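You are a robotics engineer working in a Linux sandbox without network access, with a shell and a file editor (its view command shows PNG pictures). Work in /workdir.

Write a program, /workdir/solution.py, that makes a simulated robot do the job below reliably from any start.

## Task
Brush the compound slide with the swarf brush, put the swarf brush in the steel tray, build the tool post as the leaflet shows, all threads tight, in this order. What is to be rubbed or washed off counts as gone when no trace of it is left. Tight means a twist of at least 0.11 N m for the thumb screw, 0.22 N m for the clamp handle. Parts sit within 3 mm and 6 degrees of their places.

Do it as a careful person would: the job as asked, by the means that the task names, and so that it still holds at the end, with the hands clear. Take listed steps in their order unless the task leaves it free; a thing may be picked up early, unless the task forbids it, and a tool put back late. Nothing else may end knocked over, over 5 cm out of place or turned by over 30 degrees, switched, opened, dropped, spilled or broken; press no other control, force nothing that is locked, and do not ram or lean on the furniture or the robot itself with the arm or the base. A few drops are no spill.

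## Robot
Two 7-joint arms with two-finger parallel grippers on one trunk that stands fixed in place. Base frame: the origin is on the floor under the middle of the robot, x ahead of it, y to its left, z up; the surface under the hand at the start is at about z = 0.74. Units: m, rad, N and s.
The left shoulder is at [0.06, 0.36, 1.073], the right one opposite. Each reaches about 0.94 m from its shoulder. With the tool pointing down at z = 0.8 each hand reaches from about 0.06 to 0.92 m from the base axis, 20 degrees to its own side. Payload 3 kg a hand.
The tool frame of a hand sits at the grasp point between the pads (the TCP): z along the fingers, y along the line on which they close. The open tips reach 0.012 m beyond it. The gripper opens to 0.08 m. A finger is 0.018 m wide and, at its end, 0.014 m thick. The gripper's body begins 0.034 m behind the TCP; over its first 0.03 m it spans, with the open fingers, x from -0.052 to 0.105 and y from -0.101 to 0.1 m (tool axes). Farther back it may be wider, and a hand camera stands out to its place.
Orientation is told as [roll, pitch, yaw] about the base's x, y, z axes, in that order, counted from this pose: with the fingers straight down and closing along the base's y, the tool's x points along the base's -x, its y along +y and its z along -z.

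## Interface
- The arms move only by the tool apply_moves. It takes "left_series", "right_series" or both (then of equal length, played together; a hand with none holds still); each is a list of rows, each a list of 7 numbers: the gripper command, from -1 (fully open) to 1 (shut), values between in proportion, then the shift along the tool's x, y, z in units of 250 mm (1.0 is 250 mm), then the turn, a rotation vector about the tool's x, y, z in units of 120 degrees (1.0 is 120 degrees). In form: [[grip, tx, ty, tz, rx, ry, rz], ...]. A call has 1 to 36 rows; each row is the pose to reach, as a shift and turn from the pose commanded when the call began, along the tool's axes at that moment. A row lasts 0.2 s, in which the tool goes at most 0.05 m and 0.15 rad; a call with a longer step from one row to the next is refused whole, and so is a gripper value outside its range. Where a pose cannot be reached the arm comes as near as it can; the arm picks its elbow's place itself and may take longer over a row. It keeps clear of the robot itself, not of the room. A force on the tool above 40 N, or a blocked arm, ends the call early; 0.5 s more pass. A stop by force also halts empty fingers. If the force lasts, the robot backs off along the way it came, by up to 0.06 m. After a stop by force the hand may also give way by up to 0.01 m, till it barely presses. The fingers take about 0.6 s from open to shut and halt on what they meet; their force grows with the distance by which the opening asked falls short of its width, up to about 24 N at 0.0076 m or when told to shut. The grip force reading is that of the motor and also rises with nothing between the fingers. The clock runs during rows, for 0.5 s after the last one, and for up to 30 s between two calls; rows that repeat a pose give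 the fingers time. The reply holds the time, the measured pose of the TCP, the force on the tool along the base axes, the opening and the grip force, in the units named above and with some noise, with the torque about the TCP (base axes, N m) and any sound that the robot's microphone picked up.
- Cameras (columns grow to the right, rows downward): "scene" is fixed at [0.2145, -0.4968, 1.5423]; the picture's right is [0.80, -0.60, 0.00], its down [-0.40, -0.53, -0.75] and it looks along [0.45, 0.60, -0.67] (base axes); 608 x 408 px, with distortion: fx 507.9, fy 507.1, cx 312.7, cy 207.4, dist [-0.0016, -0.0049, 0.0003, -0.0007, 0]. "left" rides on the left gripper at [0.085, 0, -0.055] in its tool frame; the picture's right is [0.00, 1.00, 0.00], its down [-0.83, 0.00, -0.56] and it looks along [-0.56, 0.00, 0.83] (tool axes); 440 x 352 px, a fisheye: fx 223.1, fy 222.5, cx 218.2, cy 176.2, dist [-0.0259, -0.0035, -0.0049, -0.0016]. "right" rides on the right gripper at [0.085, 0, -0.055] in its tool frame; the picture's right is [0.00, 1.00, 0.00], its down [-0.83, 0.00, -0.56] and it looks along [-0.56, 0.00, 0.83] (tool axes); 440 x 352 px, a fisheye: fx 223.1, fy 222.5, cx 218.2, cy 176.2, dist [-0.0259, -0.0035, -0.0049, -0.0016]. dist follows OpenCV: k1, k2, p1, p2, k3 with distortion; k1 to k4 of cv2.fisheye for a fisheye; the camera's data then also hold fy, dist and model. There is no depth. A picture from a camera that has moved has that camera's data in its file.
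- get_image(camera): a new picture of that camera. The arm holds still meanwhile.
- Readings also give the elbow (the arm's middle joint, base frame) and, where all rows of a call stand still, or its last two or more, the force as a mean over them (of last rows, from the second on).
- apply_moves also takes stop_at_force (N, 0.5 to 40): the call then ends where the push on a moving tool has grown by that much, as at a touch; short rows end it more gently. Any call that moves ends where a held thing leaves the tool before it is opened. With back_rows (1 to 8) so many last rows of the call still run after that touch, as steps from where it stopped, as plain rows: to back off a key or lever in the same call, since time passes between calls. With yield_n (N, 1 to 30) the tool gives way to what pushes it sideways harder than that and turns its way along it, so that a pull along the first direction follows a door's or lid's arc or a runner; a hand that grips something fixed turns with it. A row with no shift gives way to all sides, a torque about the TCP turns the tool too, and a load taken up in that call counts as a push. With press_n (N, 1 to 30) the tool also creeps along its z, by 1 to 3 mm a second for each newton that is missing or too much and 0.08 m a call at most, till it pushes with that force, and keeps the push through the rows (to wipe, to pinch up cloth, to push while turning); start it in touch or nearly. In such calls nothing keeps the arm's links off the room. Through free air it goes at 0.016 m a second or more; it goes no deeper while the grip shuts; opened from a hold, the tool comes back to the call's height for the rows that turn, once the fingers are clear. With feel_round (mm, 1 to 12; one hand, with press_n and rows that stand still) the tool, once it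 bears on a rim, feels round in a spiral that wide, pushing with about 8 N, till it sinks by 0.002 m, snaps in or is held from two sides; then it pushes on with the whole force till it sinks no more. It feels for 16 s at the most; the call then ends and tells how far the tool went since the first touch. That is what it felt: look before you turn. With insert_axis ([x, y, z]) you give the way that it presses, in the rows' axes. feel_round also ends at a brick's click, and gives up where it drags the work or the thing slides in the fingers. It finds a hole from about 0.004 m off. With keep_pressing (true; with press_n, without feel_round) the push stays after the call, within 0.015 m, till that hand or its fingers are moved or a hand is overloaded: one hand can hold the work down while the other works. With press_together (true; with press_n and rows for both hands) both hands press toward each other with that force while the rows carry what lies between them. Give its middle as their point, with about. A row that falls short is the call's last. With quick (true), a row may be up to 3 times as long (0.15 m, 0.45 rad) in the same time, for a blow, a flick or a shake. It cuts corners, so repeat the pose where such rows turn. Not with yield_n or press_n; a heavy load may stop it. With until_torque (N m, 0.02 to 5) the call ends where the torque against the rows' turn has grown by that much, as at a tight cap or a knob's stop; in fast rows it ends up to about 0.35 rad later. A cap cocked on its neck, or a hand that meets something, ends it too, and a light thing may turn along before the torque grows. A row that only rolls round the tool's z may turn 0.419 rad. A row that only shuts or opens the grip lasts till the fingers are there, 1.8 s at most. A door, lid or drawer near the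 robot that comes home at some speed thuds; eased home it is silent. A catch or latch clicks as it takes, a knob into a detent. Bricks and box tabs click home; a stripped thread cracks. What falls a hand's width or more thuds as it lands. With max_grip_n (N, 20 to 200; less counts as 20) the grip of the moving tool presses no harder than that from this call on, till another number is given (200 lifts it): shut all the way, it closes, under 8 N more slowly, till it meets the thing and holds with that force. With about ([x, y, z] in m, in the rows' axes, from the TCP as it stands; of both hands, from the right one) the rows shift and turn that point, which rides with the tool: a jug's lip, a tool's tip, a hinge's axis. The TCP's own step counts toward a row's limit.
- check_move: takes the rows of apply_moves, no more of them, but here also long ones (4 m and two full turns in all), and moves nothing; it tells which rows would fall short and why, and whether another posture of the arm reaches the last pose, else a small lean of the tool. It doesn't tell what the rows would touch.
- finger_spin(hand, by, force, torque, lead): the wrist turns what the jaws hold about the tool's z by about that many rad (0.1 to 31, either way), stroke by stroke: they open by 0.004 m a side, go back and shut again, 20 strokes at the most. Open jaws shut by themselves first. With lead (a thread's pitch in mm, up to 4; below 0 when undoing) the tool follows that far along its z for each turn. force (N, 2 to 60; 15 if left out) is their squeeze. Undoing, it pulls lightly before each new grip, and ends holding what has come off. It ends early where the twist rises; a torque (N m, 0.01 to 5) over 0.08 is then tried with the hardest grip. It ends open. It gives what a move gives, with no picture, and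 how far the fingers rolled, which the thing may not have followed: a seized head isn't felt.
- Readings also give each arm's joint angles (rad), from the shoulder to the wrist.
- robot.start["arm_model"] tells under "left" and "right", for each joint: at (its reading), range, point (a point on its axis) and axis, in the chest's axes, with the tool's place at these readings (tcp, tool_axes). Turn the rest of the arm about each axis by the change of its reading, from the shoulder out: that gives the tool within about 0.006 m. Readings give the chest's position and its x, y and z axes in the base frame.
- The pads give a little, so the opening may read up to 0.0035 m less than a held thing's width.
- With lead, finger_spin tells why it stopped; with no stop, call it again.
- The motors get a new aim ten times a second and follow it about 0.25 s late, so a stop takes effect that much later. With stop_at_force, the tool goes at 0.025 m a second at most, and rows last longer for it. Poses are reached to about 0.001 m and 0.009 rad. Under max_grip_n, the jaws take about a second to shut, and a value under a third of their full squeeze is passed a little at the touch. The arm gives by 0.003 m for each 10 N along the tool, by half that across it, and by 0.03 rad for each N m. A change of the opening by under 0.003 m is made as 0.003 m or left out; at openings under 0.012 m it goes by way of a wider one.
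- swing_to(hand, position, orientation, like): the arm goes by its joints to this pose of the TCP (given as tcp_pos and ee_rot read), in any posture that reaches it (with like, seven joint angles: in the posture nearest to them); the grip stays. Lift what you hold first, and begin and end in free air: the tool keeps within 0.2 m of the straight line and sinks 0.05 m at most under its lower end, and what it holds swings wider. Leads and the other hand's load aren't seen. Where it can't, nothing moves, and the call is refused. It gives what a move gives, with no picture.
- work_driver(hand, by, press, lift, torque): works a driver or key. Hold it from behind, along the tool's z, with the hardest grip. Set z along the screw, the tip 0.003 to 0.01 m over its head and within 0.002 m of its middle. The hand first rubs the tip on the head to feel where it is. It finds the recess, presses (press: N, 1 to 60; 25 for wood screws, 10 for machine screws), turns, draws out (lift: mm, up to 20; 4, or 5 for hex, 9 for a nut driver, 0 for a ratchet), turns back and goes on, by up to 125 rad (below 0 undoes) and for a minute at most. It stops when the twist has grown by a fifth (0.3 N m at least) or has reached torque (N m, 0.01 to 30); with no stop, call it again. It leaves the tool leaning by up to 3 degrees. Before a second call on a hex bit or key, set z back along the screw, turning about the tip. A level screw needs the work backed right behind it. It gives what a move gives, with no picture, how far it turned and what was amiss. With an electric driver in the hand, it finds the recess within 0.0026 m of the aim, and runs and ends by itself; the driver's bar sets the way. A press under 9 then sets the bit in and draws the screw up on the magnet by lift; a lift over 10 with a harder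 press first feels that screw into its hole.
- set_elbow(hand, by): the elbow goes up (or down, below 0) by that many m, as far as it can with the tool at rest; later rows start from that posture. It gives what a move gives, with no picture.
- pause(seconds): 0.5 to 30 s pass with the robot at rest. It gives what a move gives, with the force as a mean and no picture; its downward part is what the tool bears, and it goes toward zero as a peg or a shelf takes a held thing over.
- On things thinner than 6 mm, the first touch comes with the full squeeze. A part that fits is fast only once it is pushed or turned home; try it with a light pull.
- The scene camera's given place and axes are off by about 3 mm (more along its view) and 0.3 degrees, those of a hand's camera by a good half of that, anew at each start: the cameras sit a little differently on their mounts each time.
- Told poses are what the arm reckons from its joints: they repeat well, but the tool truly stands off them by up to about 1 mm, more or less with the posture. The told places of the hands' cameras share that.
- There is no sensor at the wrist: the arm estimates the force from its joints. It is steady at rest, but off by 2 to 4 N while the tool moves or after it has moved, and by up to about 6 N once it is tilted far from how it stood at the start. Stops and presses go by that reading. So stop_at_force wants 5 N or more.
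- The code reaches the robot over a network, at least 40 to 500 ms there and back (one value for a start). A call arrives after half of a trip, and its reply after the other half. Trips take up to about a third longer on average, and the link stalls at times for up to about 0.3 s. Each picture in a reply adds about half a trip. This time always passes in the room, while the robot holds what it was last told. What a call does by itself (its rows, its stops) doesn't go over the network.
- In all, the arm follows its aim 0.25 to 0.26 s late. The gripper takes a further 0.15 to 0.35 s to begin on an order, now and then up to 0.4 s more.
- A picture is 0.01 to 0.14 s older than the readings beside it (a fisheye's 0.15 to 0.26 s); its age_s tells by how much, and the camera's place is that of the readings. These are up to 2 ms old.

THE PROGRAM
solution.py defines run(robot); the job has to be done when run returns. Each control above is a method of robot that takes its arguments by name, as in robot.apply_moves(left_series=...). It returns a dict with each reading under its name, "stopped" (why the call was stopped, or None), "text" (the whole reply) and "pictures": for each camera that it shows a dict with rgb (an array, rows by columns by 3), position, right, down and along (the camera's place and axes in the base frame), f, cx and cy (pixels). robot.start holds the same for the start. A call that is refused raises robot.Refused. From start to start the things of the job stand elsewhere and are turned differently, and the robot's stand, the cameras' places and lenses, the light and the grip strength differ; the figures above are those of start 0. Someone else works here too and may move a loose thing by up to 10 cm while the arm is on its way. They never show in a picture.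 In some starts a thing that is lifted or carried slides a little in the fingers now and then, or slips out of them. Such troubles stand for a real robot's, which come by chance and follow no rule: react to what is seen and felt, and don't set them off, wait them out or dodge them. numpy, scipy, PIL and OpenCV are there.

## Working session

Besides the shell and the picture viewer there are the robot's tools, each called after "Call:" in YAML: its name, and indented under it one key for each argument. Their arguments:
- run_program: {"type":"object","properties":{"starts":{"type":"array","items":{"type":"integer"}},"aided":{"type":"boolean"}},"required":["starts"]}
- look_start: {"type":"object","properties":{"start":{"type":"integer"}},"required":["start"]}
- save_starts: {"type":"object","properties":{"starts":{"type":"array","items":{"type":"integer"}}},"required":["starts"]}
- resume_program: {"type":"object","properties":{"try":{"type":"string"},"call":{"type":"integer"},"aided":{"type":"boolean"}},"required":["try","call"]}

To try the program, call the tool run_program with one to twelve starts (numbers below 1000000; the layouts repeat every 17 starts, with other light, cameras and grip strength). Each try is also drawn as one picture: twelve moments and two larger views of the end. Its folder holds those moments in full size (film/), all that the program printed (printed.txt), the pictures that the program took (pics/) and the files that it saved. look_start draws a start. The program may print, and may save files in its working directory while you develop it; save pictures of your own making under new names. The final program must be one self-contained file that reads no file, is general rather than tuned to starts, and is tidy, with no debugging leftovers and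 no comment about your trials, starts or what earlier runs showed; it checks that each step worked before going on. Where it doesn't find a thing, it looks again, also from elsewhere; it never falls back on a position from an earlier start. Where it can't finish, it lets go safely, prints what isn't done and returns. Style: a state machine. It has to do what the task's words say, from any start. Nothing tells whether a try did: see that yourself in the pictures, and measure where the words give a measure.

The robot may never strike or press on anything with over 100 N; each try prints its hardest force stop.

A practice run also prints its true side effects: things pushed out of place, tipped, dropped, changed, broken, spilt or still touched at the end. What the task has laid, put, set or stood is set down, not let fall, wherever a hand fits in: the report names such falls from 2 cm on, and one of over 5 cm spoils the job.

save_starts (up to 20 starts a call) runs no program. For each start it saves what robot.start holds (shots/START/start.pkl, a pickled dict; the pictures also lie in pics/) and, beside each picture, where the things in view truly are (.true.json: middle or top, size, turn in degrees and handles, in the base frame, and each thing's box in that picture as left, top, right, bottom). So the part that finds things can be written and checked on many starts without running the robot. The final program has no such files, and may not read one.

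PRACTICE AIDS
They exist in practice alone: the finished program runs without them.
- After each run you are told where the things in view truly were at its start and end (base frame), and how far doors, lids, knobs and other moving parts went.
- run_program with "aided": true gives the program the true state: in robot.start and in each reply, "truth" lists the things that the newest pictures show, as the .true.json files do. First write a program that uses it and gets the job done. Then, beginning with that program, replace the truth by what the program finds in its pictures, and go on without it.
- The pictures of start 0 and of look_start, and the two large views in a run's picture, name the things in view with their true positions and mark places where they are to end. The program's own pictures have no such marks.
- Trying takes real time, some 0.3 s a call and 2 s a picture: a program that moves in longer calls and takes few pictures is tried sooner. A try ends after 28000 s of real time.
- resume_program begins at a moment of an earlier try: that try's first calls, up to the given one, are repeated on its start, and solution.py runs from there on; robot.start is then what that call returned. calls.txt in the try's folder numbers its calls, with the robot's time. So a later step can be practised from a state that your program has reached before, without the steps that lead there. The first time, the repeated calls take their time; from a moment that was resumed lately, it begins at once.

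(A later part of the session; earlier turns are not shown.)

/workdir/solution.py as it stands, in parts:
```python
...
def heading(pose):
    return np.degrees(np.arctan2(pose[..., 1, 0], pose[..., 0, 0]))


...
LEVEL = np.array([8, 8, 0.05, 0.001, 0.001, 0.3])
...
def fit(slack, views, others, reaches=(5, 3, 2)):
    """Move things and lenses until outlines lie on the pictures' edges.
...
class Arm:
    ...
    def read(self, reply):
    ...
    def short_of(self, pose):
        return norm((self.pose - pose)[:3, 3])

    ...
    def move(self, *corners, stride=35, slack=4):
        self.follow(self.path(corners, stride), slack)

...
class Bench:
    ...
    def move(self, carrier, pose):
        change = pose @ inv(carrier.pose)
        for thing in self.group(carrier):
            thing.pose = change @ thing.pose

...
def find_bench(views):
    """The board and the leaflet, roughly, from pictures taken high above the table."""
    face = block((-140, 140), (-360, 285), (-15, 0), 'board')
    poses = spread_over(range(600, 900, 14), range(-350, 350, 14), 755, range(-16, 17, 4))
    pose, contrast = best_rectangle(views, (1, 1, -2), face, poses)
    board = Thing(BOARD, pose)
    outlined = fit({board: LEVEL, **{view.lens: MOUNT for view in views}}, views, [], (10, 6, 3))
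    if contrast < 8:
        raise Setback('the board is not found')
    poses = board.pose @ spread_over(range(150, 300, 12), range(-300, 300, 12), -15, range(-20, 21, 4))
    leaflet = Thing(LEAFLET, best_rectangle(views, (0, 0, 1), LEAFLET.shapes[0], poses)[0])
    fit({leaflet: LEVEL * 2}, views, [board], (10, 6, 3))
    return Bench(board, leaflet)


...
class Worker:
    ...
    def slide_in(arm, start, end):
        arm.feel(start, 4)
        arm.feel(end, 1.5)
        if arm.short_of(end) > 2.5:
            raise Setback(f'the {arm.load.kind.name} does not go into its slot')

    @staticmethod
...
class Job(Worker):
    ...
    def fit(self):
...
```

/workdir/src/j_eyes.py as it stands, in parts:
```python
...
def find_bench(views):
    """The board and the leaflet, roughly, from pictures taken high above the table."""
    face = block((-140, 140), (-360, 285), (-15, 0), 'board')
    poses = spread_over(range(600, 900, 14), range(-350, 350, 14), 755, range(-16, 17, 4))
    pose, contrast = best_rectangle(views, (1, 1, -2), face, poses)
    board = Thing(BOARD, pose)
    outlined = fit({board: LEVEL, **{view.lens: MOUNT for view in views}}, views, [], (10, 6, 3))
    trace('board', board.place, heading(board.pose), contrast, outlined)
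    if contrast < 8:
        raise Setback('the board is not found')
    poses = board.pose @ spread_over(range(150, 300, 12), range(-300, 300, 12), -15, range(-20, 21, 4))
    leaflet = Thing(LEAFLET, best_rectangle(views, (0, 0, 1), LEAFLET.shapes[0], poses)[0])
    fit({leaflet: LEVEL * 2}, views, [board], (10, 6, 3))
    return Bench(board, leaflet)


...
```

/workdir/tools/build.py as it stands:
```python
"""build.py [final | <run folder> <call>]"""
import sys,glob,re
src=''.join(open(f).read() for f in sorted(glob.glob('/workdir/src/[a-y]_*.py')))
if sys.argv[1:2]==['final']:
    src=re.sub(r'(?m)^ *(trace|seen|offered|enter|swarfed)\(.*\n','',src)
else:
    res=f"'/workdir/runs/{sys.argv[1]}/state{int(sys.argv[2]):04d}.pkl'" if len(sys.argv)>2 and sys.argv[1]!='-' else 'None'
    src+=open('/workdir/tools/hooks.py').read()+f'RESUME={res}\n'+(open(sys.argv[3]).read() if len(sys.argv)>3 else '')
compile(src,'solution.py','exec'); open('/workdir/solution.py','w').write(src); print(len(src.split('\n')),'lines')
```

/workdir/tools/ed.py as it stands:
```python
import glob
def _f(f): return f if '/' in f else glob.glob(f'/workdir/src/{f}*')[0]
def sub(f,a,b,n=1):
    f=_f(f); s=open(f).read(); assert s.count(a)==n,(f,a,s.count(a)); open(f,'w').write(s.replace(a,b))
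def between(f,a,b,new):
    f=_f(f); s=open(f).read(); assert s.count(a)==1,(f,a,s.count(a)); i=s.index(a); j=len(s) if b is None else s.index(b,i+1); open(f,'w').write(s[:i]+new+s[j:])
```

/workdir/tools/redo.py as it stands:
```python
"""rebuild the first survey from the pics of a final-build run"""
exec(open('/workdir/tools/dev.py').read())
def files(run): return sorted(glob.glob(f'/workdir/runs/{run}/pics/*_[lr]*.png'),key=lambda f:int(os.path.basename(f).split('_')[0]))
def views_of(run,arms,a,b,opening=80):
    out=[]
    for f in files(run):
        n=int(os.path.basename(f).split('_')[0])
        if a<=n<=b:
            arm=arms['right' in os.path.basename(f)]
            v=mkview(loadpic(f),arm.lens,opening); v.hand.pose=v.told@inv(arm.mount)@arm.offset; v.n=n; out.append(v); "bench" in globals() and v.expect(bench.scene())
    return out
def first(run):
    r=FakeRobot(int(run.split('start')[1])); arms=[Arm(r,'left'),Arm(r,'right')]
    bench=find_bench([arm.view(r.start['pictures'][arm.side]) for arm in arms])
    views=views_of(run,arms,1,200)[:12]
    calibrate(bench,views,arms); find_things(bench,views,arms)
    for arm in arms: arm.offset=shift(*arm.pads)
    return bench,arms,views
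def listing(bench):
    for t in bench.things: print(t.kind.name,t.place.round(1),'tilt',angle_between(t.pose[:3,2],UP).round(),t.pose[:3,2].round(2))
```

```bash
cd /workdir; python3 - <<'E'
exec(open('/workdir/tools/ed.py').read())
sub('j',"    outlined = fit({board: LEVEL,","    fit({board: LEVEL,")
sub('j',"heading(board.pose), contrast, outlined)","heading(board.pose), contrast)")
sub('k',"""        if arm.short_of(end) > 2.5:
""","""        if arm.short_of(end) > 2.5:
            arm.move(start, stride=4)
""")
E
python3 tools/build.py final; python3 tools/lint.py; diff /tmp/final_064.py solution.py; grep -n "    def move" -A22 solution.py; grep -n "    def feel(" -A12 solution.py;  grep -n "    def play" -A32 solution.py; cp solution.py /tmp/final_065.py
```

```text
2666 lines
undefined names set()
unknown attrs {'Refused', 'apply_moves', 'get_image', 'swing_to', 'uniform'}
unused {'run_down', 'orient', 'survey', 'finish', 'align', 'recover', 'stow', '_', 'tighten', 'screw_in', 'secure', 'inspect', '__str__', 'clamp'}
long lines []
1697c1697
<     outlined = fit({board: LEVEL, **{view.lens: MOUNT for view in views}}, views, [], (10, 6, 3))
---
>     fit({board: LEVEL, **{view.lens: MOUNT for view in views}}, views, [], (10, 6, 3))
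2125a2126
>             arm.move(start, stride=4)
111:    def moved(self, pose):
112-        return Shape(self.form, pose @ self.pose, self.half, self.look, self.holes)
113-
114-    def corners(self):
115-        return apply(self.pose, np.array(list(itertools.product((-1, 1), repeat=3))) * self.half)
116-
117-    def creases(self, spacing):
118-        """Rows of point, tangent and the two face normals along the sharp edges."""
119-        rows, axes = [], np.eye(3)
120-        if self.form == 'block':
121-            for i, a, b in itertools.product(range(3), (-1, 1), (-1, 1)):
122-                first, second = a * axes[i - 1], b * axes[i - 2]
123-                rows += [((first + second) * self.half + t * axes[i], axes[i], first, second)
124-                         for t in ticks(self.half[i], spacing)]
125-        for face in (UP, -UP):
126-            if self.form == 'rod':
127-                rows += [((out + face) * self.half, np.cross(UP, out), out, face)
128-                         for out in circle(self.half[0], spacing)]
129-            for x, y, radius in self.holes:
130-                rows += [((x, y, 0) + out * radius + face * self.half, np.cross(UP, out), face, face)
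131-                         for out in circle(radius, spacing)]
132-        return self._placed(np.reshape(rows, (-1, 4, 3)))
133-
--
1133:    def move(self, *corners, stride=35, slack=4):
1134-        self.follow(self.path(corners, stride), slack)
1135-
1136-    def feel(self, goal, stride, force=TOUCH):
1137-        """Go slowly toward the goal, but stop at a touch; tell whether there was none."""
1138-        return self.play(self.path([goal], stride), stop_at_force=force)
1139-
1140-    def rest(self, rows=3, **options):
1141-        self.play([self.aim @ self.offset] * rows, **options)
1142-
1143-    def set_opening(self, opening):
1144-        self.asked = float(np.clip(opening, 0, WIDE_OPEN))
1145-        self.rest(2)
1146-
1147-    def holds(self, width):
1148-        """Whether the shut fingers stand as they do on a thing of this width, which dents the pads a little."""
1149-        return width - 3.5 < self.opening < width + 0.3
1150-
1151-    def points(self):
1152-        """Points all round the hand and its load, in the tool frame."""
1153-        points = [BODY_POINTS, finger_points(min(self.opening, self.asked), max(self.opening, self.asked))]
1154-        if self.load:
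1155-            points.append(apply(self.hold, self.load.kind.skin[0][thinned(len(self.load.kind.skin[0]), 200)]))
--
1623:    def move(self, carrier, pose):
1624-        change = pose @ inv(carrier.pose)
1625-        for thing in self.group(carrier):
1626-            thing.pose = change @ thing.pose
1627-
1628-    def goal(self, seat):
1629-        """The place for a part to be let down to, which for a threaded one is where the thread begins."""
1630-        turns = SPINS if seat.twist else symmetries(seat.kind)
1631-        poses = shift(z=seat.short) @ seat.pose @ turns
1632-        return Place(self.the(seat.carrier), poses, seat.catches, aside=(seat.aside, 0, 0),
1633-                     keyed=seat.kind is TURRET, threaded=seat.kind is HANDLE)
1634-
1635-    def sweep(self, terrain):
1636-        """The place of the brush in the middle of the swarf, in each heading that keeps its strokes off all else."""
1637-        slide, corners = self.the(SLIDE), tuple((x, y, -DIPS[-1]) for x, y in STROKES[2:6])
1638-        poses = shift(*SWARF - BRUSH_DIP * UP) @ SPINS @ turn('y', BRUSH_SLOPE) @ inv(shift(*BRUSH_TIP))
1639-        points = np.concatenate([apply(slide.pose @ shift(*corner) @ poses, BRUSH.skin[0]) for corner in corners], 1)
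1640-        clear = room_for(points + DIPS[-1] * UP, terrain, [7], [-BRUSH_DIP - 2]) > 0
1641-        return Place(slide, poses[clear & (np.abs(poses[:, 0, 0]) < 0.3)], reaches=corners, then=self.tray_place())
1642-
1643-    def tray_place(self):
1644-        return Place(self.the(TRAY), shift(z=11) @ SPINS[::12])
1645-
1136:    def feel(self, goal, stride, force=TOUCH):
1137-        """Go slowly toward the goal, but stop at a touch; tell whether there was none."""
1138-        return self.play(self.path([goal], stride), stop_at_force=force)
1139-
1140-    def rest(self, rows=3, **options):
1141-        self.play([self.aim @ self.offset] * rows, **options)
1142-
1143-    def set_opening(self, opening):
1144-        self.asked = float(np.clip(opening, 0, WIDE_OPEN))
1145-        self.rest(2)
1146-
1147-    def holds(self, width):
1148-        """Whether the shut fingers stand as they do on a thing of this width, which dents the pads a little."""
1088:    def play(self, poses, openings=(), **options):
1089-        """Go through the poses and any openings, one to a row; tell whether nothing stopped the arm.
1090-
1091-        Rows count from the commanded pose, which is reckoned along and drawn toward the readings in free moves.
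1092-        """
1093-        poses, openings = list(poses), iter(openings)
1094-        while poses:
1095-            rows, start = [], self.aim
1096-            while poses and len(rows) < 36:
1097-                step = step_between(np.eye(4), inv(start) @ poses[0] @ inv(self.offset))
1098-                if rows and norm(step[3:]) > 2.9:
1099-                    break
1100-                self.asked = next(openings, self.asked)
1101-                rows.append([1 - 2 * self.asked / WIDE_OPEN, *step[:3] / 250, *step[3:] / np.radians(120)])
1102-                self.aim = poses.pop(0) @ inv(self.offset)
1103-            try:
1104-                self.read(self.robot.apply_moves(**{f'{self.side}_series': np.array(rows).tolist()}, **options))
1105-            except self.robot.Refused as refusal:
1106-                self.aim = start
1107-                raise Setback(f'a move was refused: {refusal}') from refusal
1108-            if self.stopped or poses and 'out of reach' in self.text:
1109-                return False
1110-        if not options:
1111-            lag = step_between(self.aim, self.told)
1112-            self.aim = nudged(self.aim, lag * np.repeat([1 - 1.2 / max(norm(lag[:3]), 1.7), 0.3], 3))
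1113-        return True
1114-
1115-    def short_of(self, pose):
1116-        return norm((self.pose - pose)[:3, 3])
1117-
1118-    def follow(self, poses, slack=4, openings=()):
1119-        """Go through the poses, and make sure of ending within the slack of the last."""
1120-        free = self.play(poses, openings)
```

Call:
run_program:
  starts: [88,89,90,108,92,93]

```text
start 88: the program ran to its end; ended at 2328 s after 896 calls; force stops 0; side effects: none; picture: runs/065_start88/film.png
truly, at the start (base frame, m): swarf brush middle [0.66, 0.15, 0.768], turned -90.0 degrees; compound slide middle [0.77, -0.076, 0.803], turned -90.0 degrees; post tray top [0.745, 0.287, 0.759], turned -90.0 degrees; index pin middle [0.622, -0.191, 0.765], turned -44.0 degrees; centre sleeve middle [0.756, -0.368, 0.776], turned -51.0 degrees; tool turret middle [0.736, 0.08, 0.776], turned -175.0 degrees; blue turning tool middle [0.783, 0.197, 0.768], turned -90.0 degrees; red turning tool middle [0.782, -0.235, 0.768], turned 90.0 degrees; thrust washer middle [0.66, -0.293, 0.764], turned -90.0 degrees; spacing collar middle [0.856, -0.084, 0.762], turned -163.0 degrees; thumb screw middle [0.876, -0.22, 0.762], turned -24.0 degrees; thumb screw middle [0.864, -0.142, 0.762], turned -77.0 degrees; thumb screw middle [0.663, 0.011, 0.762], turned -49.0 degrees; thumb screw middle [0.624, -0.047, 0.762], turned -21.0 degrees; clamp handle middle [0.8, -0.31, 0.781], turned 0.0 degrees
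truly, at the end (base frame, m): swarf brush middle [0.717, 0.287, 0.766], turned 0.0 degrees; compound slide middle [0.77, -0.076, 0.803], turned -90.0 degrees; post tray top [0.746, 0.287, 0.759], turned -90.0 degrees; centre sleeve middle [0.771, -0.016, 0.802], turned -25.0 degrees; tool turret middle [0.771, -0.016, 0.802], turned 90.0 degrees; blue turning tool middle [0.775, 0.007, 0.798], turned -91.0 degrees; red turning tool middle [0.768, -0.039, 0.798], turned 90.0 degrees; thrust washer middle [0.77, -0.015, 0.825], turned -18.0 degrees; spacing collar middle [0.77, -0.015, 0.834], turned -145.0 degrees; thumb screw middle [0.749, -0.038, 0.825], turned -85.0 degrees; thumb screw middle [0.794, 0.006, 0.825], turned -162.0 degrees; thumb screw middle [0.749, 0.007, 0.825], turned -15.0 degrees; thumb screw middle [0.794, -0.039, 0.825], turned -141.0 degrees; clamp handle middle [0.773, 0.018, 0.868], turned 85.0 degrees
truly, parts that move: green brush bristles turns from 0 (shut) to 50 (open) degrees: 0.6 at the start, -17.9 to 0.6 on the way, 0.5 at the end
The job is done.

start 89: the program ran to its end; ended at 2843 s after 1071 calls; force stops 0; side effects: none; picture: runs/065_start89/film.png
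truly, at the start (base frame, m): swarf brush middle [0.66, 0.301, 0.768], turned -90.0 degrees; compound slide middle [0.77, 0.074, 0.803], turned -90.0 degrees; post tray top [0.745, 0.437, 0.759], turned -90.0 degrees; centre sleeve middle [0.762, -0.231, 0.776], turned 25.0 degrees; tool turret middle [0.828, 0.268, 0.776], turned 60.0 degrees; blue turning tool middle [0.783, 0.347, 0.768], turned -90.0 degrees; red turning tool middle [0.782, -0.085, 0.768], turned 90.0 degrees; thrust washer middle [0.66, -0.143, 0.764], turned -90.0 degrees; spacing collar middle [0.876, -0.15, 0.762], turned -64.0 degrees; thumb screw middle [0.611, -0.167, 0.761], turned 165.0 degrees; thumb screw middle [0.6, -0.102, 0.756], turned -169.0 degrees; thumb screw middle [0.715, 0.255, 0.762], turned -90.0 degrees; thumb screw middle [0.59, 0.12, 0.747], turned 147.0 degrees; clamp handle middle [0.8, -0.16, 0.781], turned 0.0 degrees; green brush bristles middle [0.66, 0.199, 0.769], turned to 0.6 degrees (shut 0.0, open 50.0)
truly, at the end (base frame, m): swarf brush middle [0.717, 0.438, 0.766], turned 0.0 degrees; compound slide middle [0.77, 0.074, 0.803], turned -90.0 degrees; post tray top [0.745, 0.437, 0.759], turned -90.0 degrees; tool turret middle [0.77, 0.135, 0.802], turned 90.0 degrees; blue turning tool middle [0.773, 0.158, 0.798], turned -91.0 degrees; red turning tool middle [0.768, 0.112, 0.798], turned 90.0 degrees; spacing collar middle [0.77, 0.134, 0.834], turned -26.0 degrees; thumb screw middle [0.747, 0.113, 0.825], turned 142.0 degrees; thumb screw middle [0.747, 0.158, 0.825], turned 113.0 degrees; thumb screw middle [0.792, 0.112, 0.825], turned 155.0 degrees; clamp handle middle [0.8, 0.148, 0.868], turned 25.0 degrees; steel tray middle [0.745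, 0.437, 0.764], turned -90.0 degrees
truly, parts that move: green brush bristles turns from 0 (shut) to 50 (open) degrees: 0.6 at the start, -20 to 0.6 on the way, 0.5 at the end
brush: the left arm was held up: stopped in row 4 (left hand): the held thing left the tool; the commanded pose is now the measured one
fit: the tool turret does not find its way in
The job is done.

start 90: the program ran to its end; ended at 2392 s after 1051 calls; force stops 0; side effects: none; picture: runs/065_start90/film.png
truly, at the start (base frame, m): swarf brush middle [0.66, 0.3, 0.768], turned -90.0 degrees; compound slide middle [0.77, 0.074, 0.803], turned -90.0 degrees; post tray top [0.745, 0.437, 0.759], turned -90.0 degrees; index pin middle [0.828, -0.021, 0.765], turned 12.0 degrees; centre sleeve middle [0.874, 0.077, 0.776], turned -131.0 degrees; tool turret middle [0.851, 0.245, 0.776], turned -26.0 degrees; blue turning tool middle [0.783, 0.347, 0.768], turned -90.0 degrees; red turning tool middle [0.782, -0.085, 0.768], turned 90.0 degrees; thrust washer middle [0.66, -0.143, 0.764], turned -90.0 degrees; spacing collar middle [0.708, 0.011, 0.762], turned 6.0 degrees; thumb screw middle [0.597, 0.018, 0.755], turned 175.0 degrees; thumb screw middle [0.589, -0.182, 0.747], turned -146.0 degrees; thumb screw middle [0.717, -0.114, 0.762], turned -142.0 degrees; thumb screw middle [0.857, -0.303, 0.747], turned 58.0 degrees; clamp handle middle [0.8, -0.16, 0.781], turned 0.0 degrees
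truly, at the end (base frame, m): swarf brush middle [0.717, 0.436, 0.766], turned 0.0 degrees; compound slide middle [0.77, 0.075, 0.803], turned -90.0 degrees; post tray top [0.745, 0.437, 0.759], turned -90.0 degrees; tool turret middle [0.77, 0.135, 0.802], turned 0.0 degrees; blue turning tool middle [0.773, 0.157, 0.798], turned -90.0 degrees; red turning tool middle [0.767, 0.113, 0.798], turned 89.0 degrees; spacing collar middle [0.77, 0.135, 0.834], turned -19.0 degrees; thumb screw middle [0.793, 0.157, 0.825], turned 59.0 degrees; thumb screw middle [0.747, 0.113, 0.825], turned 162.0 degrees; thumb screw middle [0.748, 0.158, 0.825], turned 137.0 degrees; thumb screw middle [0.792, 0.112, 0.825], turned -94.0 degrees; clamp handle middle [0.803, 0.141, 0.868], turned 11.0 degrees; steel tray middle [0.745, 0.437, 0.764], turned -90.0 degrees
truly, parts that move: green brush bristles turns from 0 (shut) to 50 (open) degrees: 0.6 at the start, -16.8 to 0.6 on the way, 0.5 at the end
secure: the right arm was held up: stopped in row 6 (right hand): the held thing left the tool; the commanded pose is now the measured one
fit: the left arm was held up: stopped in row 24 (left hand): the held thing left the tool; the commanded pose is now the measured one
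fit: the thumb screw is not where it was seen
secure: the thumb screw is not where it was seen
The job is done.

start 108: the program ran to its end; ended at 2422 s after 1044 calls; force stops 0; side effects: none; picture: runs/065_start108/film.png
truly, at the start (base frame, m): swarf brush middle [0.66, 0.3, 0.768], turned -90.0 degrees; compound slide middle [0.785, 0.097, 0.803], turned -145.0 degrees; post tray top [0.745, 0.437, 0.759], turned -90.0 degrees; index pin middle [0.881, -0.05, 0.765], turned -95.0 degrees; centre sleeve middle [0.634, -0.258, 0.761], turned 60.0 degrees; tool turret middle [0.849, 0.268, 0.776], turned 169.0 degrees; blue turning tool middle [0.783, 0.347, 0.768], turned -90.0 degrees; red turning tool middle [0.782, -0.085, 0.768], turned 90.0 degrees; thrust washer middle [0.66, -0.143, 0.764], turned -90.0 degrees; spacing collar middle [0.587, 0.054, 0.752], turned 90.0 degrees; thumb screw middle [0.558, 0.098, 0.747], turned 10.0 degrees; thumb screw middle [0.699, -0.075, 0.762], turned 40.0 degrees; thumb screw middle [0.694, -0.191, 0.762], turned -157.0 degrees; thumb screw middle [0.594, 0.272, 0.755], turned 179.0 degrees; clamp handle middle [0.8, -0.16, 0.781], turned 0.0 degrees
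truly, at the end (base frame, m): swarf brush middle [0.718, 0.437, 0.766], turned 0.0 degrees; compound slide middle [0.79, 0.097, 0.803], turned -151.0 degrees; post tray top [0.745, 0.437, 0.759], turned -90.0 degrees; tool turret middle [0.843, 0.126, 0.802], turned 119.0 degrees; blue turning tool middle [0.865, 0.134, 0.798], turned -151.0 degrees; red turning tool middle [0.822, 0.117, 0.798], turned 28.0 degrees; thrust washer middle [0.843, 0.125, 0.825], turned -137.0 degrees; spacing collar middle [0.843, 0.125, 0.834], turned 158.0 degrees; thumb screw middle [0.873, 0.117, 0.825], turned 23.0 degrees; thumb screw middle [0.834, 0.096, 0.825], turned 118.0 degrees; thumb screw middle [0.852, 0.157, 0.825], turned -81.0 degrees; thumb screw middle [0.812, 0.135, 0.825], turned -15.0 degrees; clamp handle middle [0.872, 0.142, 0.868], turned 29.0 degrees; steel tray middle [0.745, 0.437, 0.764], turned -90.0 degrees
truly, parts that move: green brush bristles turns from 0 (shut) to 50 (open) degrees: 0.6 at the start, -17.6 to 0.6 on the way, 0.5 at the end
The job is done.

start 92: the program ran to its end; ended at 2543 s after 1059 calls; force stops 0; side effects: none; picture: runs/065_start92/film.png
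truly, at the start (base frame, m): swarf brush middle [0.66, 0.301, 0.768], turned -90.0 degrees; compound slide middle [0.77, 0.074, 0.803], turned -90.0 degrees; post tray top [0.745, 0.437, 0.759], turned -90.0 degrees; centre sleeve middle [0.757, -0.262, 0.761], turned 4.0 degrees; tool turret middle [0.822, 0.267, 0.776], turned 87.0 degrees; blue turning tool middle [0.783, 0.347, 0.768], turned -90.0 degrees; red turning tool middle [0.782, -0.085, 0.768], turned 90.0 degrees; thrust washer middle [0.66, -0.143, 0.764], turned -90.0 degrees; spacing collar middle [0.621, -0.228, 0.762], turned 20.0 degrees; thumb screw middle [0.843, 0.029, 0.762], turned -50.0 degrees; thumb screw middle [0.597, 0.314, 0.755], turned 164.0 degrees; thumb screw middle [0.576, 0.091, 0.747], turned 152.0 degrees; thumb screw middle [0.617, 0.007, 0.762], turned 104.0 degrees; clamp handle middle [0.815, -0.245, 0.761], turned 122.0 degrees; green brush bristles middle [0.66, 0.199, 0.769], turned to 0.6 degrees (shut 0.0, open 50.0)
truly, at the end (base frame, m): swarf brush middle [0.717, 0.438, 0.766], turned 0.0 degrees; compound slide middle [0.77, 0.075, 0.803], turned -90.0 degrees; post tray top [0.745, 0.437, 0.759], turned -90.0 degrees; tool turret middle [0.769, 0.135, 0.802], turned 89.0 degrees; blue turning tool middle [0.773, 0.157, 0.798], turned -91.0 degrees; red turning tool middle [0.766, 0.112, 0.798], turned 90.0 degrees; spacing collar middle [0.77, 0.135, 0.834], turned 51.0 degrees; thumb screw middle [0.792, 0.157, 0.825], turned 144.0 degrees; thumb screw middle [0.746, 0.113, 0.825], turned -165.0 degrees; thumb screw middle [0.791, 0.112, 0.825], turned -57.0 degrees; thumb screw middle [0.747, 0.158, 0.825], turned 149.0 degrees; clamp handle middle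 [0.757, 0.166, 0.868], turned 113.0 degrees; steel tray middle [0.745, 0.437, 0.764], turned -90.0 degrees
truly, parts that move: green brush bristles turns from 0 (shut) to 50 (open) degrees: 0.6 at the start, -19.5 to 0.6 on the way, 0.5 at the end
fit: the left arm was held up: stopped in row 6 (left hand): the held thing left the tool; the commanded pose is now the measured one
fit: the left arm was held up: stopped in row 6 (left hand): the held thing left the tool; the commanded pose is now the measured one
The job is done.

start 93: the program ran to its end; ended at 2186 s after 881 calls; force stops 0; side effects: none; picture: runs/065_start93/film.png
truly, at the start (base frame, m): swarf brush middle [0.66, 0.3, 0.768], turned -90.0 degrees; compound slide middle [0.77, 0.074, 0.803], turned -90.0 degrees; post tray top [0.745, 0.437, 0.759], turned -90.0 degrees; centre sleeve middle [0.58, -0.197, 0.75], turned -90.0 degrees; tool turret middle [0.813, 0.269, 0.776], turned 171.0 degrees; blue turning tool middle [0.783, 0.347, 0.768], turned -90.0 degrees; red turning tool middle [0.782, -0.085, 0.768], turned 90.0 degrees; thrust washer middle [0.66, -0.143, 0.764], turned -90.0 degrees; spacing collar middle [0.624, 0.025, 0.762], turned -83.0 degrees; thumb screw middle [0.868, -0.081, 0.762], turned 24.0 degrees; thumb screw middle [0.597, 0.363, 0.756], turned 163.0 degrees; thumb screw middle [0.577, 0.253, 0.747], turned 57.0 degrees; thumb screw middle [0.829, 0.007, 0.762], turned 42.0 degrees; clamp handle middle [0.8, -0.16, 0.781], turned 0.0 degrees
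truly, at the end (base frame, m): swarf brush middle [0.716, 0.436, 0.766], turned 0.0 degrees; compound slide middle [0.77, 0.074, 0.803], turned -90.0 degrees; post tray top [0.745, 0.437, 0.759], turned -90.0 degrees; tool turret middle [0.77, 0.134, 0.802], turned 179.0 degrees; blue turning tool middle [0.773, 0.156, 0.798], turned -91.0 degrees; red turning tool middle [0.768, 0.112, 0.798], turned 90.0 degrees; spacing collar middle [0.771, 0.134, 0.834], turned -87.0 degrees; thumb screw middle [0.793, 0.156, 0.825], turned 151.0 degrees; thumb screw middle [0.747, 0.112, 0.825], turned 102.0 degrees; thumb screw middle [0.792, 0.111, 0.825], turned -130.0 degrees; thumb screw middle [0.748, 0.157, 0.825], turned 119.0 degrees; clamp handle middle [0.8, 0.148, 0.868], turned 25.0 degrees; steel tray middle [0.745, 0.437, 0.764], turned -90.0 degrees
truly, parts that move: green brush bristles turns from 0 (shut) to 50 (open) degrees: 0.6 at the start, -18.1 to 0.6 on the way, 0.5 at the end
The job is done.
```

```bash
cd /workdir; cmp solution.py /tmp/final_065.py && echo same; cat tools/ends.py; python3 tools/ends.py runs/065_start88 runs/065_start89 runs/065_start90 runs/065_start108 runs/065_start92 runs/065_start93; ls -la view/a.png
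```

```text
same
exec(open('/workdir/tools/redo.py').read())
ims=[]
for run in sys.argv[1:]:
    fs=files(run)[-3:]
    vs=[mkview(loadpic(f),Lens(loadpic(f))) for f in fs]
    c=vs[1].hand.place+(30,0,-100)
    for v in (vs[0],vs[2]): ims.append(label(overlay(v,[],centre=c+(0,-25,0),half=80,scale=2),run[-8:]))
save(grid(ims,4))
-rw-r--r-- 1 agent agent 2143541 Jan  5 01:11 view/a.pngTraceback (most recent call last):
  File "/workdir/tools/ends.py", line 6, in <module>
    c=vs[1].hand.place+(30,0,-100)
      ~~^^^
IndexError: list index out of range
```

```bash
cd /workdir; grep -n "def files" -A4 tools/*.py | head; python3 tools/ends.py 065_start88 065_start89 065_start90 065_start108 065_start92 065_start93; ls -la view/a.png; ls runs/065_start88; ls runs/065_start88/pics | tail -4
```

```text
tools/redo.py:3:def files(run): return sorted(glob.glob(f'/workdir/runs/{run}/pics/*_[lr]*.png'),key=lambda f:int(os.path.basename(f).split('_')[0]))
tools/redo.py-4-def views_of(run,arms,a,b,opening=80):
tools/redo.py-5-    out=[]
tools/redo.py-6-    for f in files(run):
tools/redo.py-7-        n=int(os.path.basename(f).split('_')[0])
-rw-r--r-- 1 agent agent 1762164 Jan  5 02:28 view/a.png
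calls.txt
film
film.png
pics
printed.txt
solution.py
957_right.json
957_right.png
959_right.json
959_right.png
```

View /workdir/view/a.png

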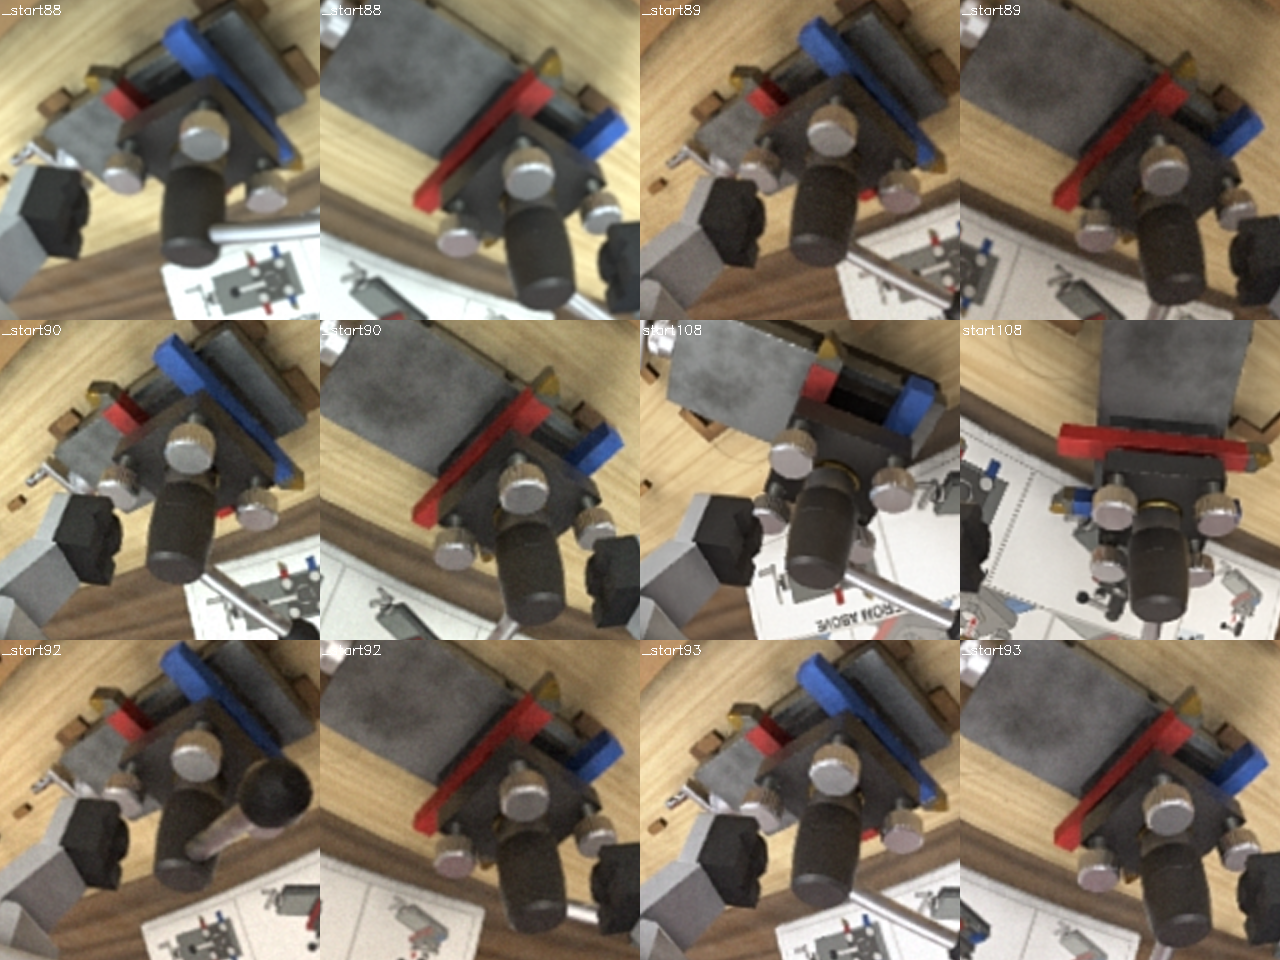

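View /workdir/runs/065_start89/film.png

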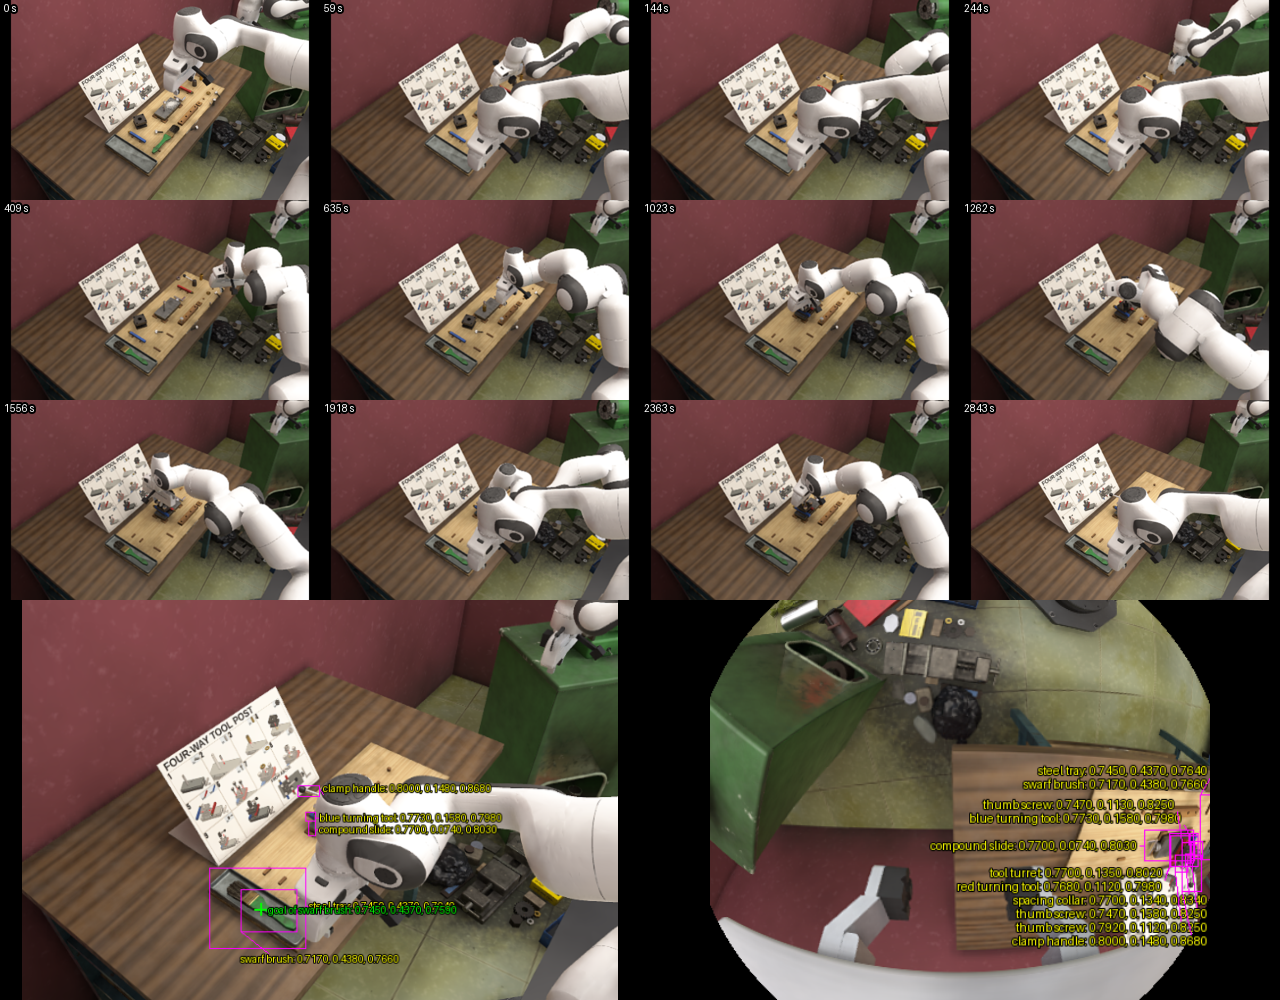

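```bash
cd /workdir; cp -r src /tmp/src_065
```

```text
(no output)
```

Call:
run_program:
  starts: [94,95,96,97]

```text
start 94: the program ran to its end; ended at 2527 s after 942 calls; force stops 0; side effects: none; picture: runs/066_start94/film.png
truly, at the start (base frame, m): swarf brush middle [0.66, 0.2, 0.768], turned -90.0 degrees; compound slide middle [0.77, -0.026, 0.803], turned -90.0 degrees; post tray top [0.745, 0.337, 0.759], turned -90.0 degrees; index pin middle [0.843, -0.322, 0.765], turned 153.0 degrees; centre sleeve middle [0.875, -0.291, 0.776], turned 111.0 degrees; tool turret middle [0.775, 0.16, 0.776], turned -90.0 degrees; blue turning tool middle [0.783, 0.247, 0.768], turned -90.0 degrees; red turning tool middle [0.782, -0.185, 0.768], turned 90.0 degrees; thrust washer middle [0.66, -0.243, 0.764], turned -90.0 degrees; spacing collar middle [0.759, -0.357, 0.753], turned -125.0 degrees; thumb screw middle [0.573, 0.012, 0.747], turned 169.0 degrees; thumb screw middle [0.625, -0.155, 0.762], turned -156.0 degrees; thumb screw middle [0.679, -0.177, 0.762], turned -165.0 degrees; thumb screw middle [0.839, 0.143, 0.762], turned -56.0 degrees; clamp handle middle [0.8, -0.26, 0.781], turned 0.0 degrees; green brush bristles middle [0.66, 0.099, 0.769], turned to 0.6 degrees (shut 0.0, open 50.0)
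truly, at the end (base frame, m): swarf brush middle [0.717, 0.337, 0.766], turned 0.0 degrees; compound slide middle [0.77, -0.026, 0.803], turned -90.0 degrees; post tray top [0.745, 0.337, 0.759], turned -90.0 degrees; tool turret middle [0.77, 0.034, 0.802], turned -91.0 degrees; blue turning tool middle [0.775, 0.056, 0.798], turned -92.0 degrees; red turning tool middle [0.767, 0.012, 0.798], turned 89.0 degrees; spacing collar middle [0.77, 0.034, 0.834], turned -25.0 degrees; thumb screw middle [0.748, 0.057, 0.825], turned 16.0 degrees; thumb screw middle [0.792, 0.011, 0.825], turned -164.0 degrees; thumb screw middle [0.747, 0.012, 0.825], turned -141.0 degrees; clamp handle middle [0.802, 0.042, 0.868], turned 13.0 degrees; steel tray middle [0.745, 0.337, 0.764], turned -90.0 degrees
truly, parts that move: green brush bristles turns from 0 (shut) to 50 (open) degrees: 0.6 at the start, -17.6 to 0.6 on the way, 0.5 at the end
The job is done.

start 95: the program ran to its end; ended at 2145 s after 953 calls; force stops 0; side effects: none; picture: runs/066_start95/film.png
truly, at the start (base frame, m): swarf brush middle [0.66, 0.3, 0.768], turned -90.0 degrees; compound slide middle [0.77, 0.074, 0.803], turned -90.0 degrees; post tray top [0.745, 0.437, 0.759], turned -90.0 degrees; centre sleeve middle [0.792, -0.241, 0.776], turned 86.0 degrees; tool turret middle [0.845, 0.282, 0.776], turned 5.0 degrees; blue turning tool middle [0.783, 0.347, 0.768], turned -90.0 degrees; red turning tool middle [0.782, -0.085, 0.768], turned 90.0 degrees; thrust washer middle [0.66, -0.143, 0.764], turned -90.0 degrees; spacing collar middle [0.62, -0.037, 0.762], turned 103.0 degrees; thumb screw middle [0.836, 0.003, 0.762], turned -8.0 degrees; thumb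 screw middle [0.749, -0.053, 0.762], turned 149.0 degrees; thumb screw middle [0.727, 0.275, 0.762], turned 95.0 degrees; thumb screw middle [0.717, -0.143, 0.762], turned 131.0 degrees; clamp handle middle [0.8, -0.16, 0.781], turned 0.0 degrees
truly, at the end (base frame, m): swarf brush middle [0.718, 0.437, 0.766], turned 0.0 degrees; compound slide middle [0.77, 0.074, 0.803], turned -90.0 degrees; post tray top [0.745, 0.437, 0.759], turned -90.0 degrees; tool turret middle [0.77, 0.135, 0.802], turned -1.0 degrees; blue turning tool middle [0.773, 0.157, 0.798], turned -91.0 degrees; red turning tool middle [0.767, 0.113, 0.798], turned 89.0 degrees; spacing collar middle [0.77, 0.134, 0.834], turned -68.0 degrees; thumb screw middle [0.747, 0.113, 0.825], turned 170.0 degrees; thumb screw middle [0.792, 0.112, 0.825], turned 43.0 degrees; thumb screw middle [0.747, 0.158, 0.825], turned -156.0 degrees; clamp handle middle [0.8, 0.148, 0.868], turned 25.0 degrees; steel tray middle [0.745, 0.437, 0.764], turned -90.0 degrees
truly, parts that move: green brush bristles turns from 0 (shut) to 50 (open) degrees: 0.6 at the start, -18.5 to 0.6 on the way, 0.5 at the end
The job is done.

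start 96: the program ran to its end; ended at 2029 s after 882 calls; force stops 0; side effects: none; picture: runs/066_start96/film.png
truly, at the start (base frame, m): swarf brush middle [0.66, 0.15, 0.768], turned -90.0 degrees; compound slide middle [0.77, -0.076, 0.803], turned -90.0 degrees; post tray top [0.745, 0.287, 0.759], turned -90.0 degrees; index pin middle [0.607, 0.037, 0.765], turned 22.0 degrees; centre sleeve middle [0.606, -0.378, 0.776], turned 134.0 degrees; tool turret middle [0.849, 0.101, 0.776], turned -142.0 degrees; blue turning tool middle [0.783, 0.197, 0.768], turned -90.0 degrees; red turning tool middle [0.782, -0.235, 0.768], turned 90.0 degrees; thrust washer middle [0.66, -0.293, 0.764], turned -90.0 degrees; spacing collar middle [0.573, -0.147, 0.747], turned -24.0 degrees; thumb screw middle [0.85, -0.111, 0.762], turned -25.0 degrees; thumb screw middle [0.609, -0.288, 0.761], turned -166.0 degrees; thumb screw middle [0.799, -0.291, 0.762], turned 153.0 degrees; thumb screw middle [0.686, -0.196, 0.762], turned 19.0 degrees; clamp handle middle [0.796, -0.404, 0.76], turned 165.0 degrees
truly, at the end (base frame, m): swarf brush middle [0.714, 0.286, 0.766], turned 0.0 degrees; compound slide middle [0.77, -0.076, 0.803], turned -90.0 degrees; post tray top [0.745, 0.287, 0.759], turned -90.0 degrees; centre sleeve middle [0.77, -0.016, 0.802], turned 165.0 degrees; tool turret middle [0.77, -0.016, 0.802], turned 178.0 degrees; blue turning tool middle [0.775, 0.006, 0.798], turned -92.0 degrees; red turning tool middle [0.767, -0.039, 0.798], turned 89.0 degrees; thrust washer middle [0.77, -0.016, 0.825], turned -108.0 degrees; spacing collar middle [0.77, -0.015, 0.834], turned -26.0 degrees; thumb screw middle [0.793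, 0.006, 0.825], turned -170.0 degrees; thumb screw middle [0.747, -0.038, 0.825], turned 171.0 degrees; thumb screw middle [0.748, 0.007, 0.825], turned 111.0 degrees; thumb screw middle [0.792, -0.039, 0.825], turned 170.0 degrees; clamp handle middle [0.738, -0.008, 0.868], turned 166.0 degrees
truly, parts that move: green brush bristles turns from 0 (shut) to 50 (open) degrees: 0.6 at the start, -15.9 to 0.6 on the way, 0.5 at the end
The job is done.

start 97: the program ran to its end; ended at 2188 s after 943 calls; force stops 0; side effects: none; picture: runs/066_start97/film.png
truly, at the start (base frame, m): swarf brush middle [0.66, 0.2, 0.768], turned -90.0 degrees; compound slide middle [0.77, -0.026, 0.803], turned -90.0 degrees; post tray top [0.745, 0.337, 0.759], turned -90.0 degrees; index pin middle [0.684, -0.193, 0.765], turned 108.0 degrees; centre sleeve middle [0.622, 0.07, 0.776], turned 160.0 degrees; tool turret middle [0.84, 0.181, 0.776], turned -54.0 degrees; blue turning tool middle [0.783, 0.247, 0.768], turned -90.0 degrees; red turning tool middle [0.782, -0.185, 0.768], turned 90.0 degrees; thrust washer middle [0.66, -0.243, 0.764], turned -90.0 degrees; spacing collar middle [0.592, -0.168, 0.747], turned 166.0 degrees; thumb screw middle [0.615, 0.031, 0.762], turned -139.0 degrees; thumb screw middle [0.596, 0.178, 0.756], turned 159.0 degrees; thumb screw middle [0.614, -0.132, 0.761], turned -166.0 degrees; thumb screw middle [0.708, -0.24, 0.762], turned 27.0 degrees; clamp handle middle [0.8, -0.26, 0.781], turned 0.0 degrees; steel tray middle [0.745, 0.337, 0.764], turned -90.0 degrees
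truly, at the end (base frame, m): swarf brush middle [0.717, 0.336, 0.766], turned 0.0 degrees; compound slide middle [0.77, -0.026, 0.803], turned -90.0 degrees; post tray top [0.745, 0.337, 0.759], turned -90.0 degrees; tool turret middle [0.77, 0.035, 0.802], turned -91.0 degrees; blue turning tool middle [0.773, 0.057, 0.798], turned -91.0 degrees; red turning tool middle [0.768, 0.012, 0.798], turned 91.0 degrees; spacing collar middle [0.771, 0.035, 0.834], turned -16.0 degrees; thumb screw middle [0.792, 0.012, 0.825], turned -121.0 degrees; thumb screw middle [0.747, 0.013, 0.825], turned -161.0 degrees; thumb screw middle [0.748, 0.058, 0.825], turned 161.0 degrees; clamp handle middle [0.803, 0.04, 0.868], turned 9.0 degrees; steel tray middle [0.745, 0.337, 0.764], turned -90.0 degrees
truly, parts that move: green brush bristles turns from 0 (shut) to 50 (open) degrees: 0.6 at the start, -14.3 to 0.6 on the way, 0.5 at the end
The job is done.
```

```bash
cd /workdir; cmp solution.py /tmp/final_065.py && echo same; python3 tools/ends.py 066_start94 066_start95 066_start96 066_start97; grep -nE "trace|open\(|imwrite|pickle|truth|np\.save" solution.py; for r in runs/065_* runs/066_*; do echo "== $r"; cat $r/printed.txt | cut -c1-140; done
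```

```text
same
== runs/065_start108
The job is done.
== runs/065_start88
The job is done.
== runs/065_start89
brush: the left arm was held up: stopped in row 4 (left hand): the held thing left the tool; the commanded pose is now the measured one
fit: the tool turret does not find its way in
The job is done.
== runs/065_start90
secure: the right arm was held up: stopped in row 6 (right hand): the held thing left the tool; the commanded pose is now the measured one
fit: the left arm was held up: stopped in row 24 (left hand): the held thing left the tool; the commanded pose is now the measured one
fit: the thumb screw is not where it was seen
secure: the thumb screw is not where it was seen
The job is done.
== runs/065_start92
fit: the left arm was held up: stopped in row 6 (left hand): the held thing left the tool; the commanded pose is now the measured one
fit: the left arm was held up: stopped in row 6 (left hand): the held thing left the tool; the commanded pose is now the measured one
The job is done.
== runs/065_start93
The job is done.
== runs/066_start94
The job is done.
== runs/066_start95
The job is done.
== runs/066_start96
The job is done.
== runs/066_start97
The job is done.
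```

View /workdir/view/a.png

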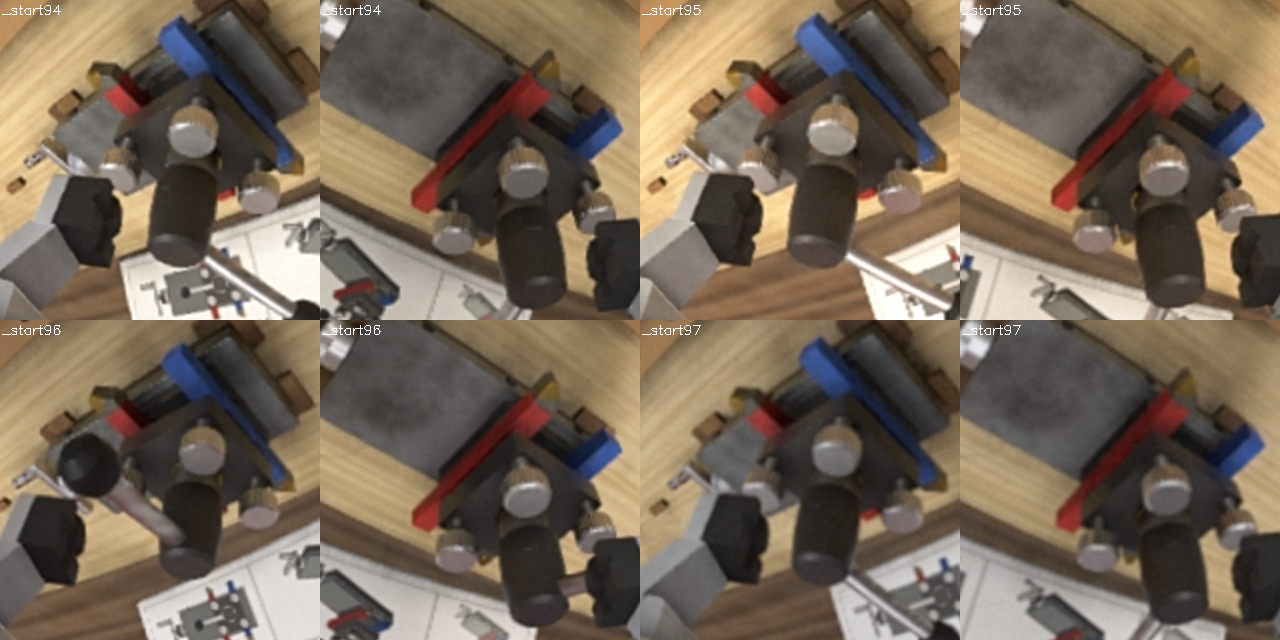

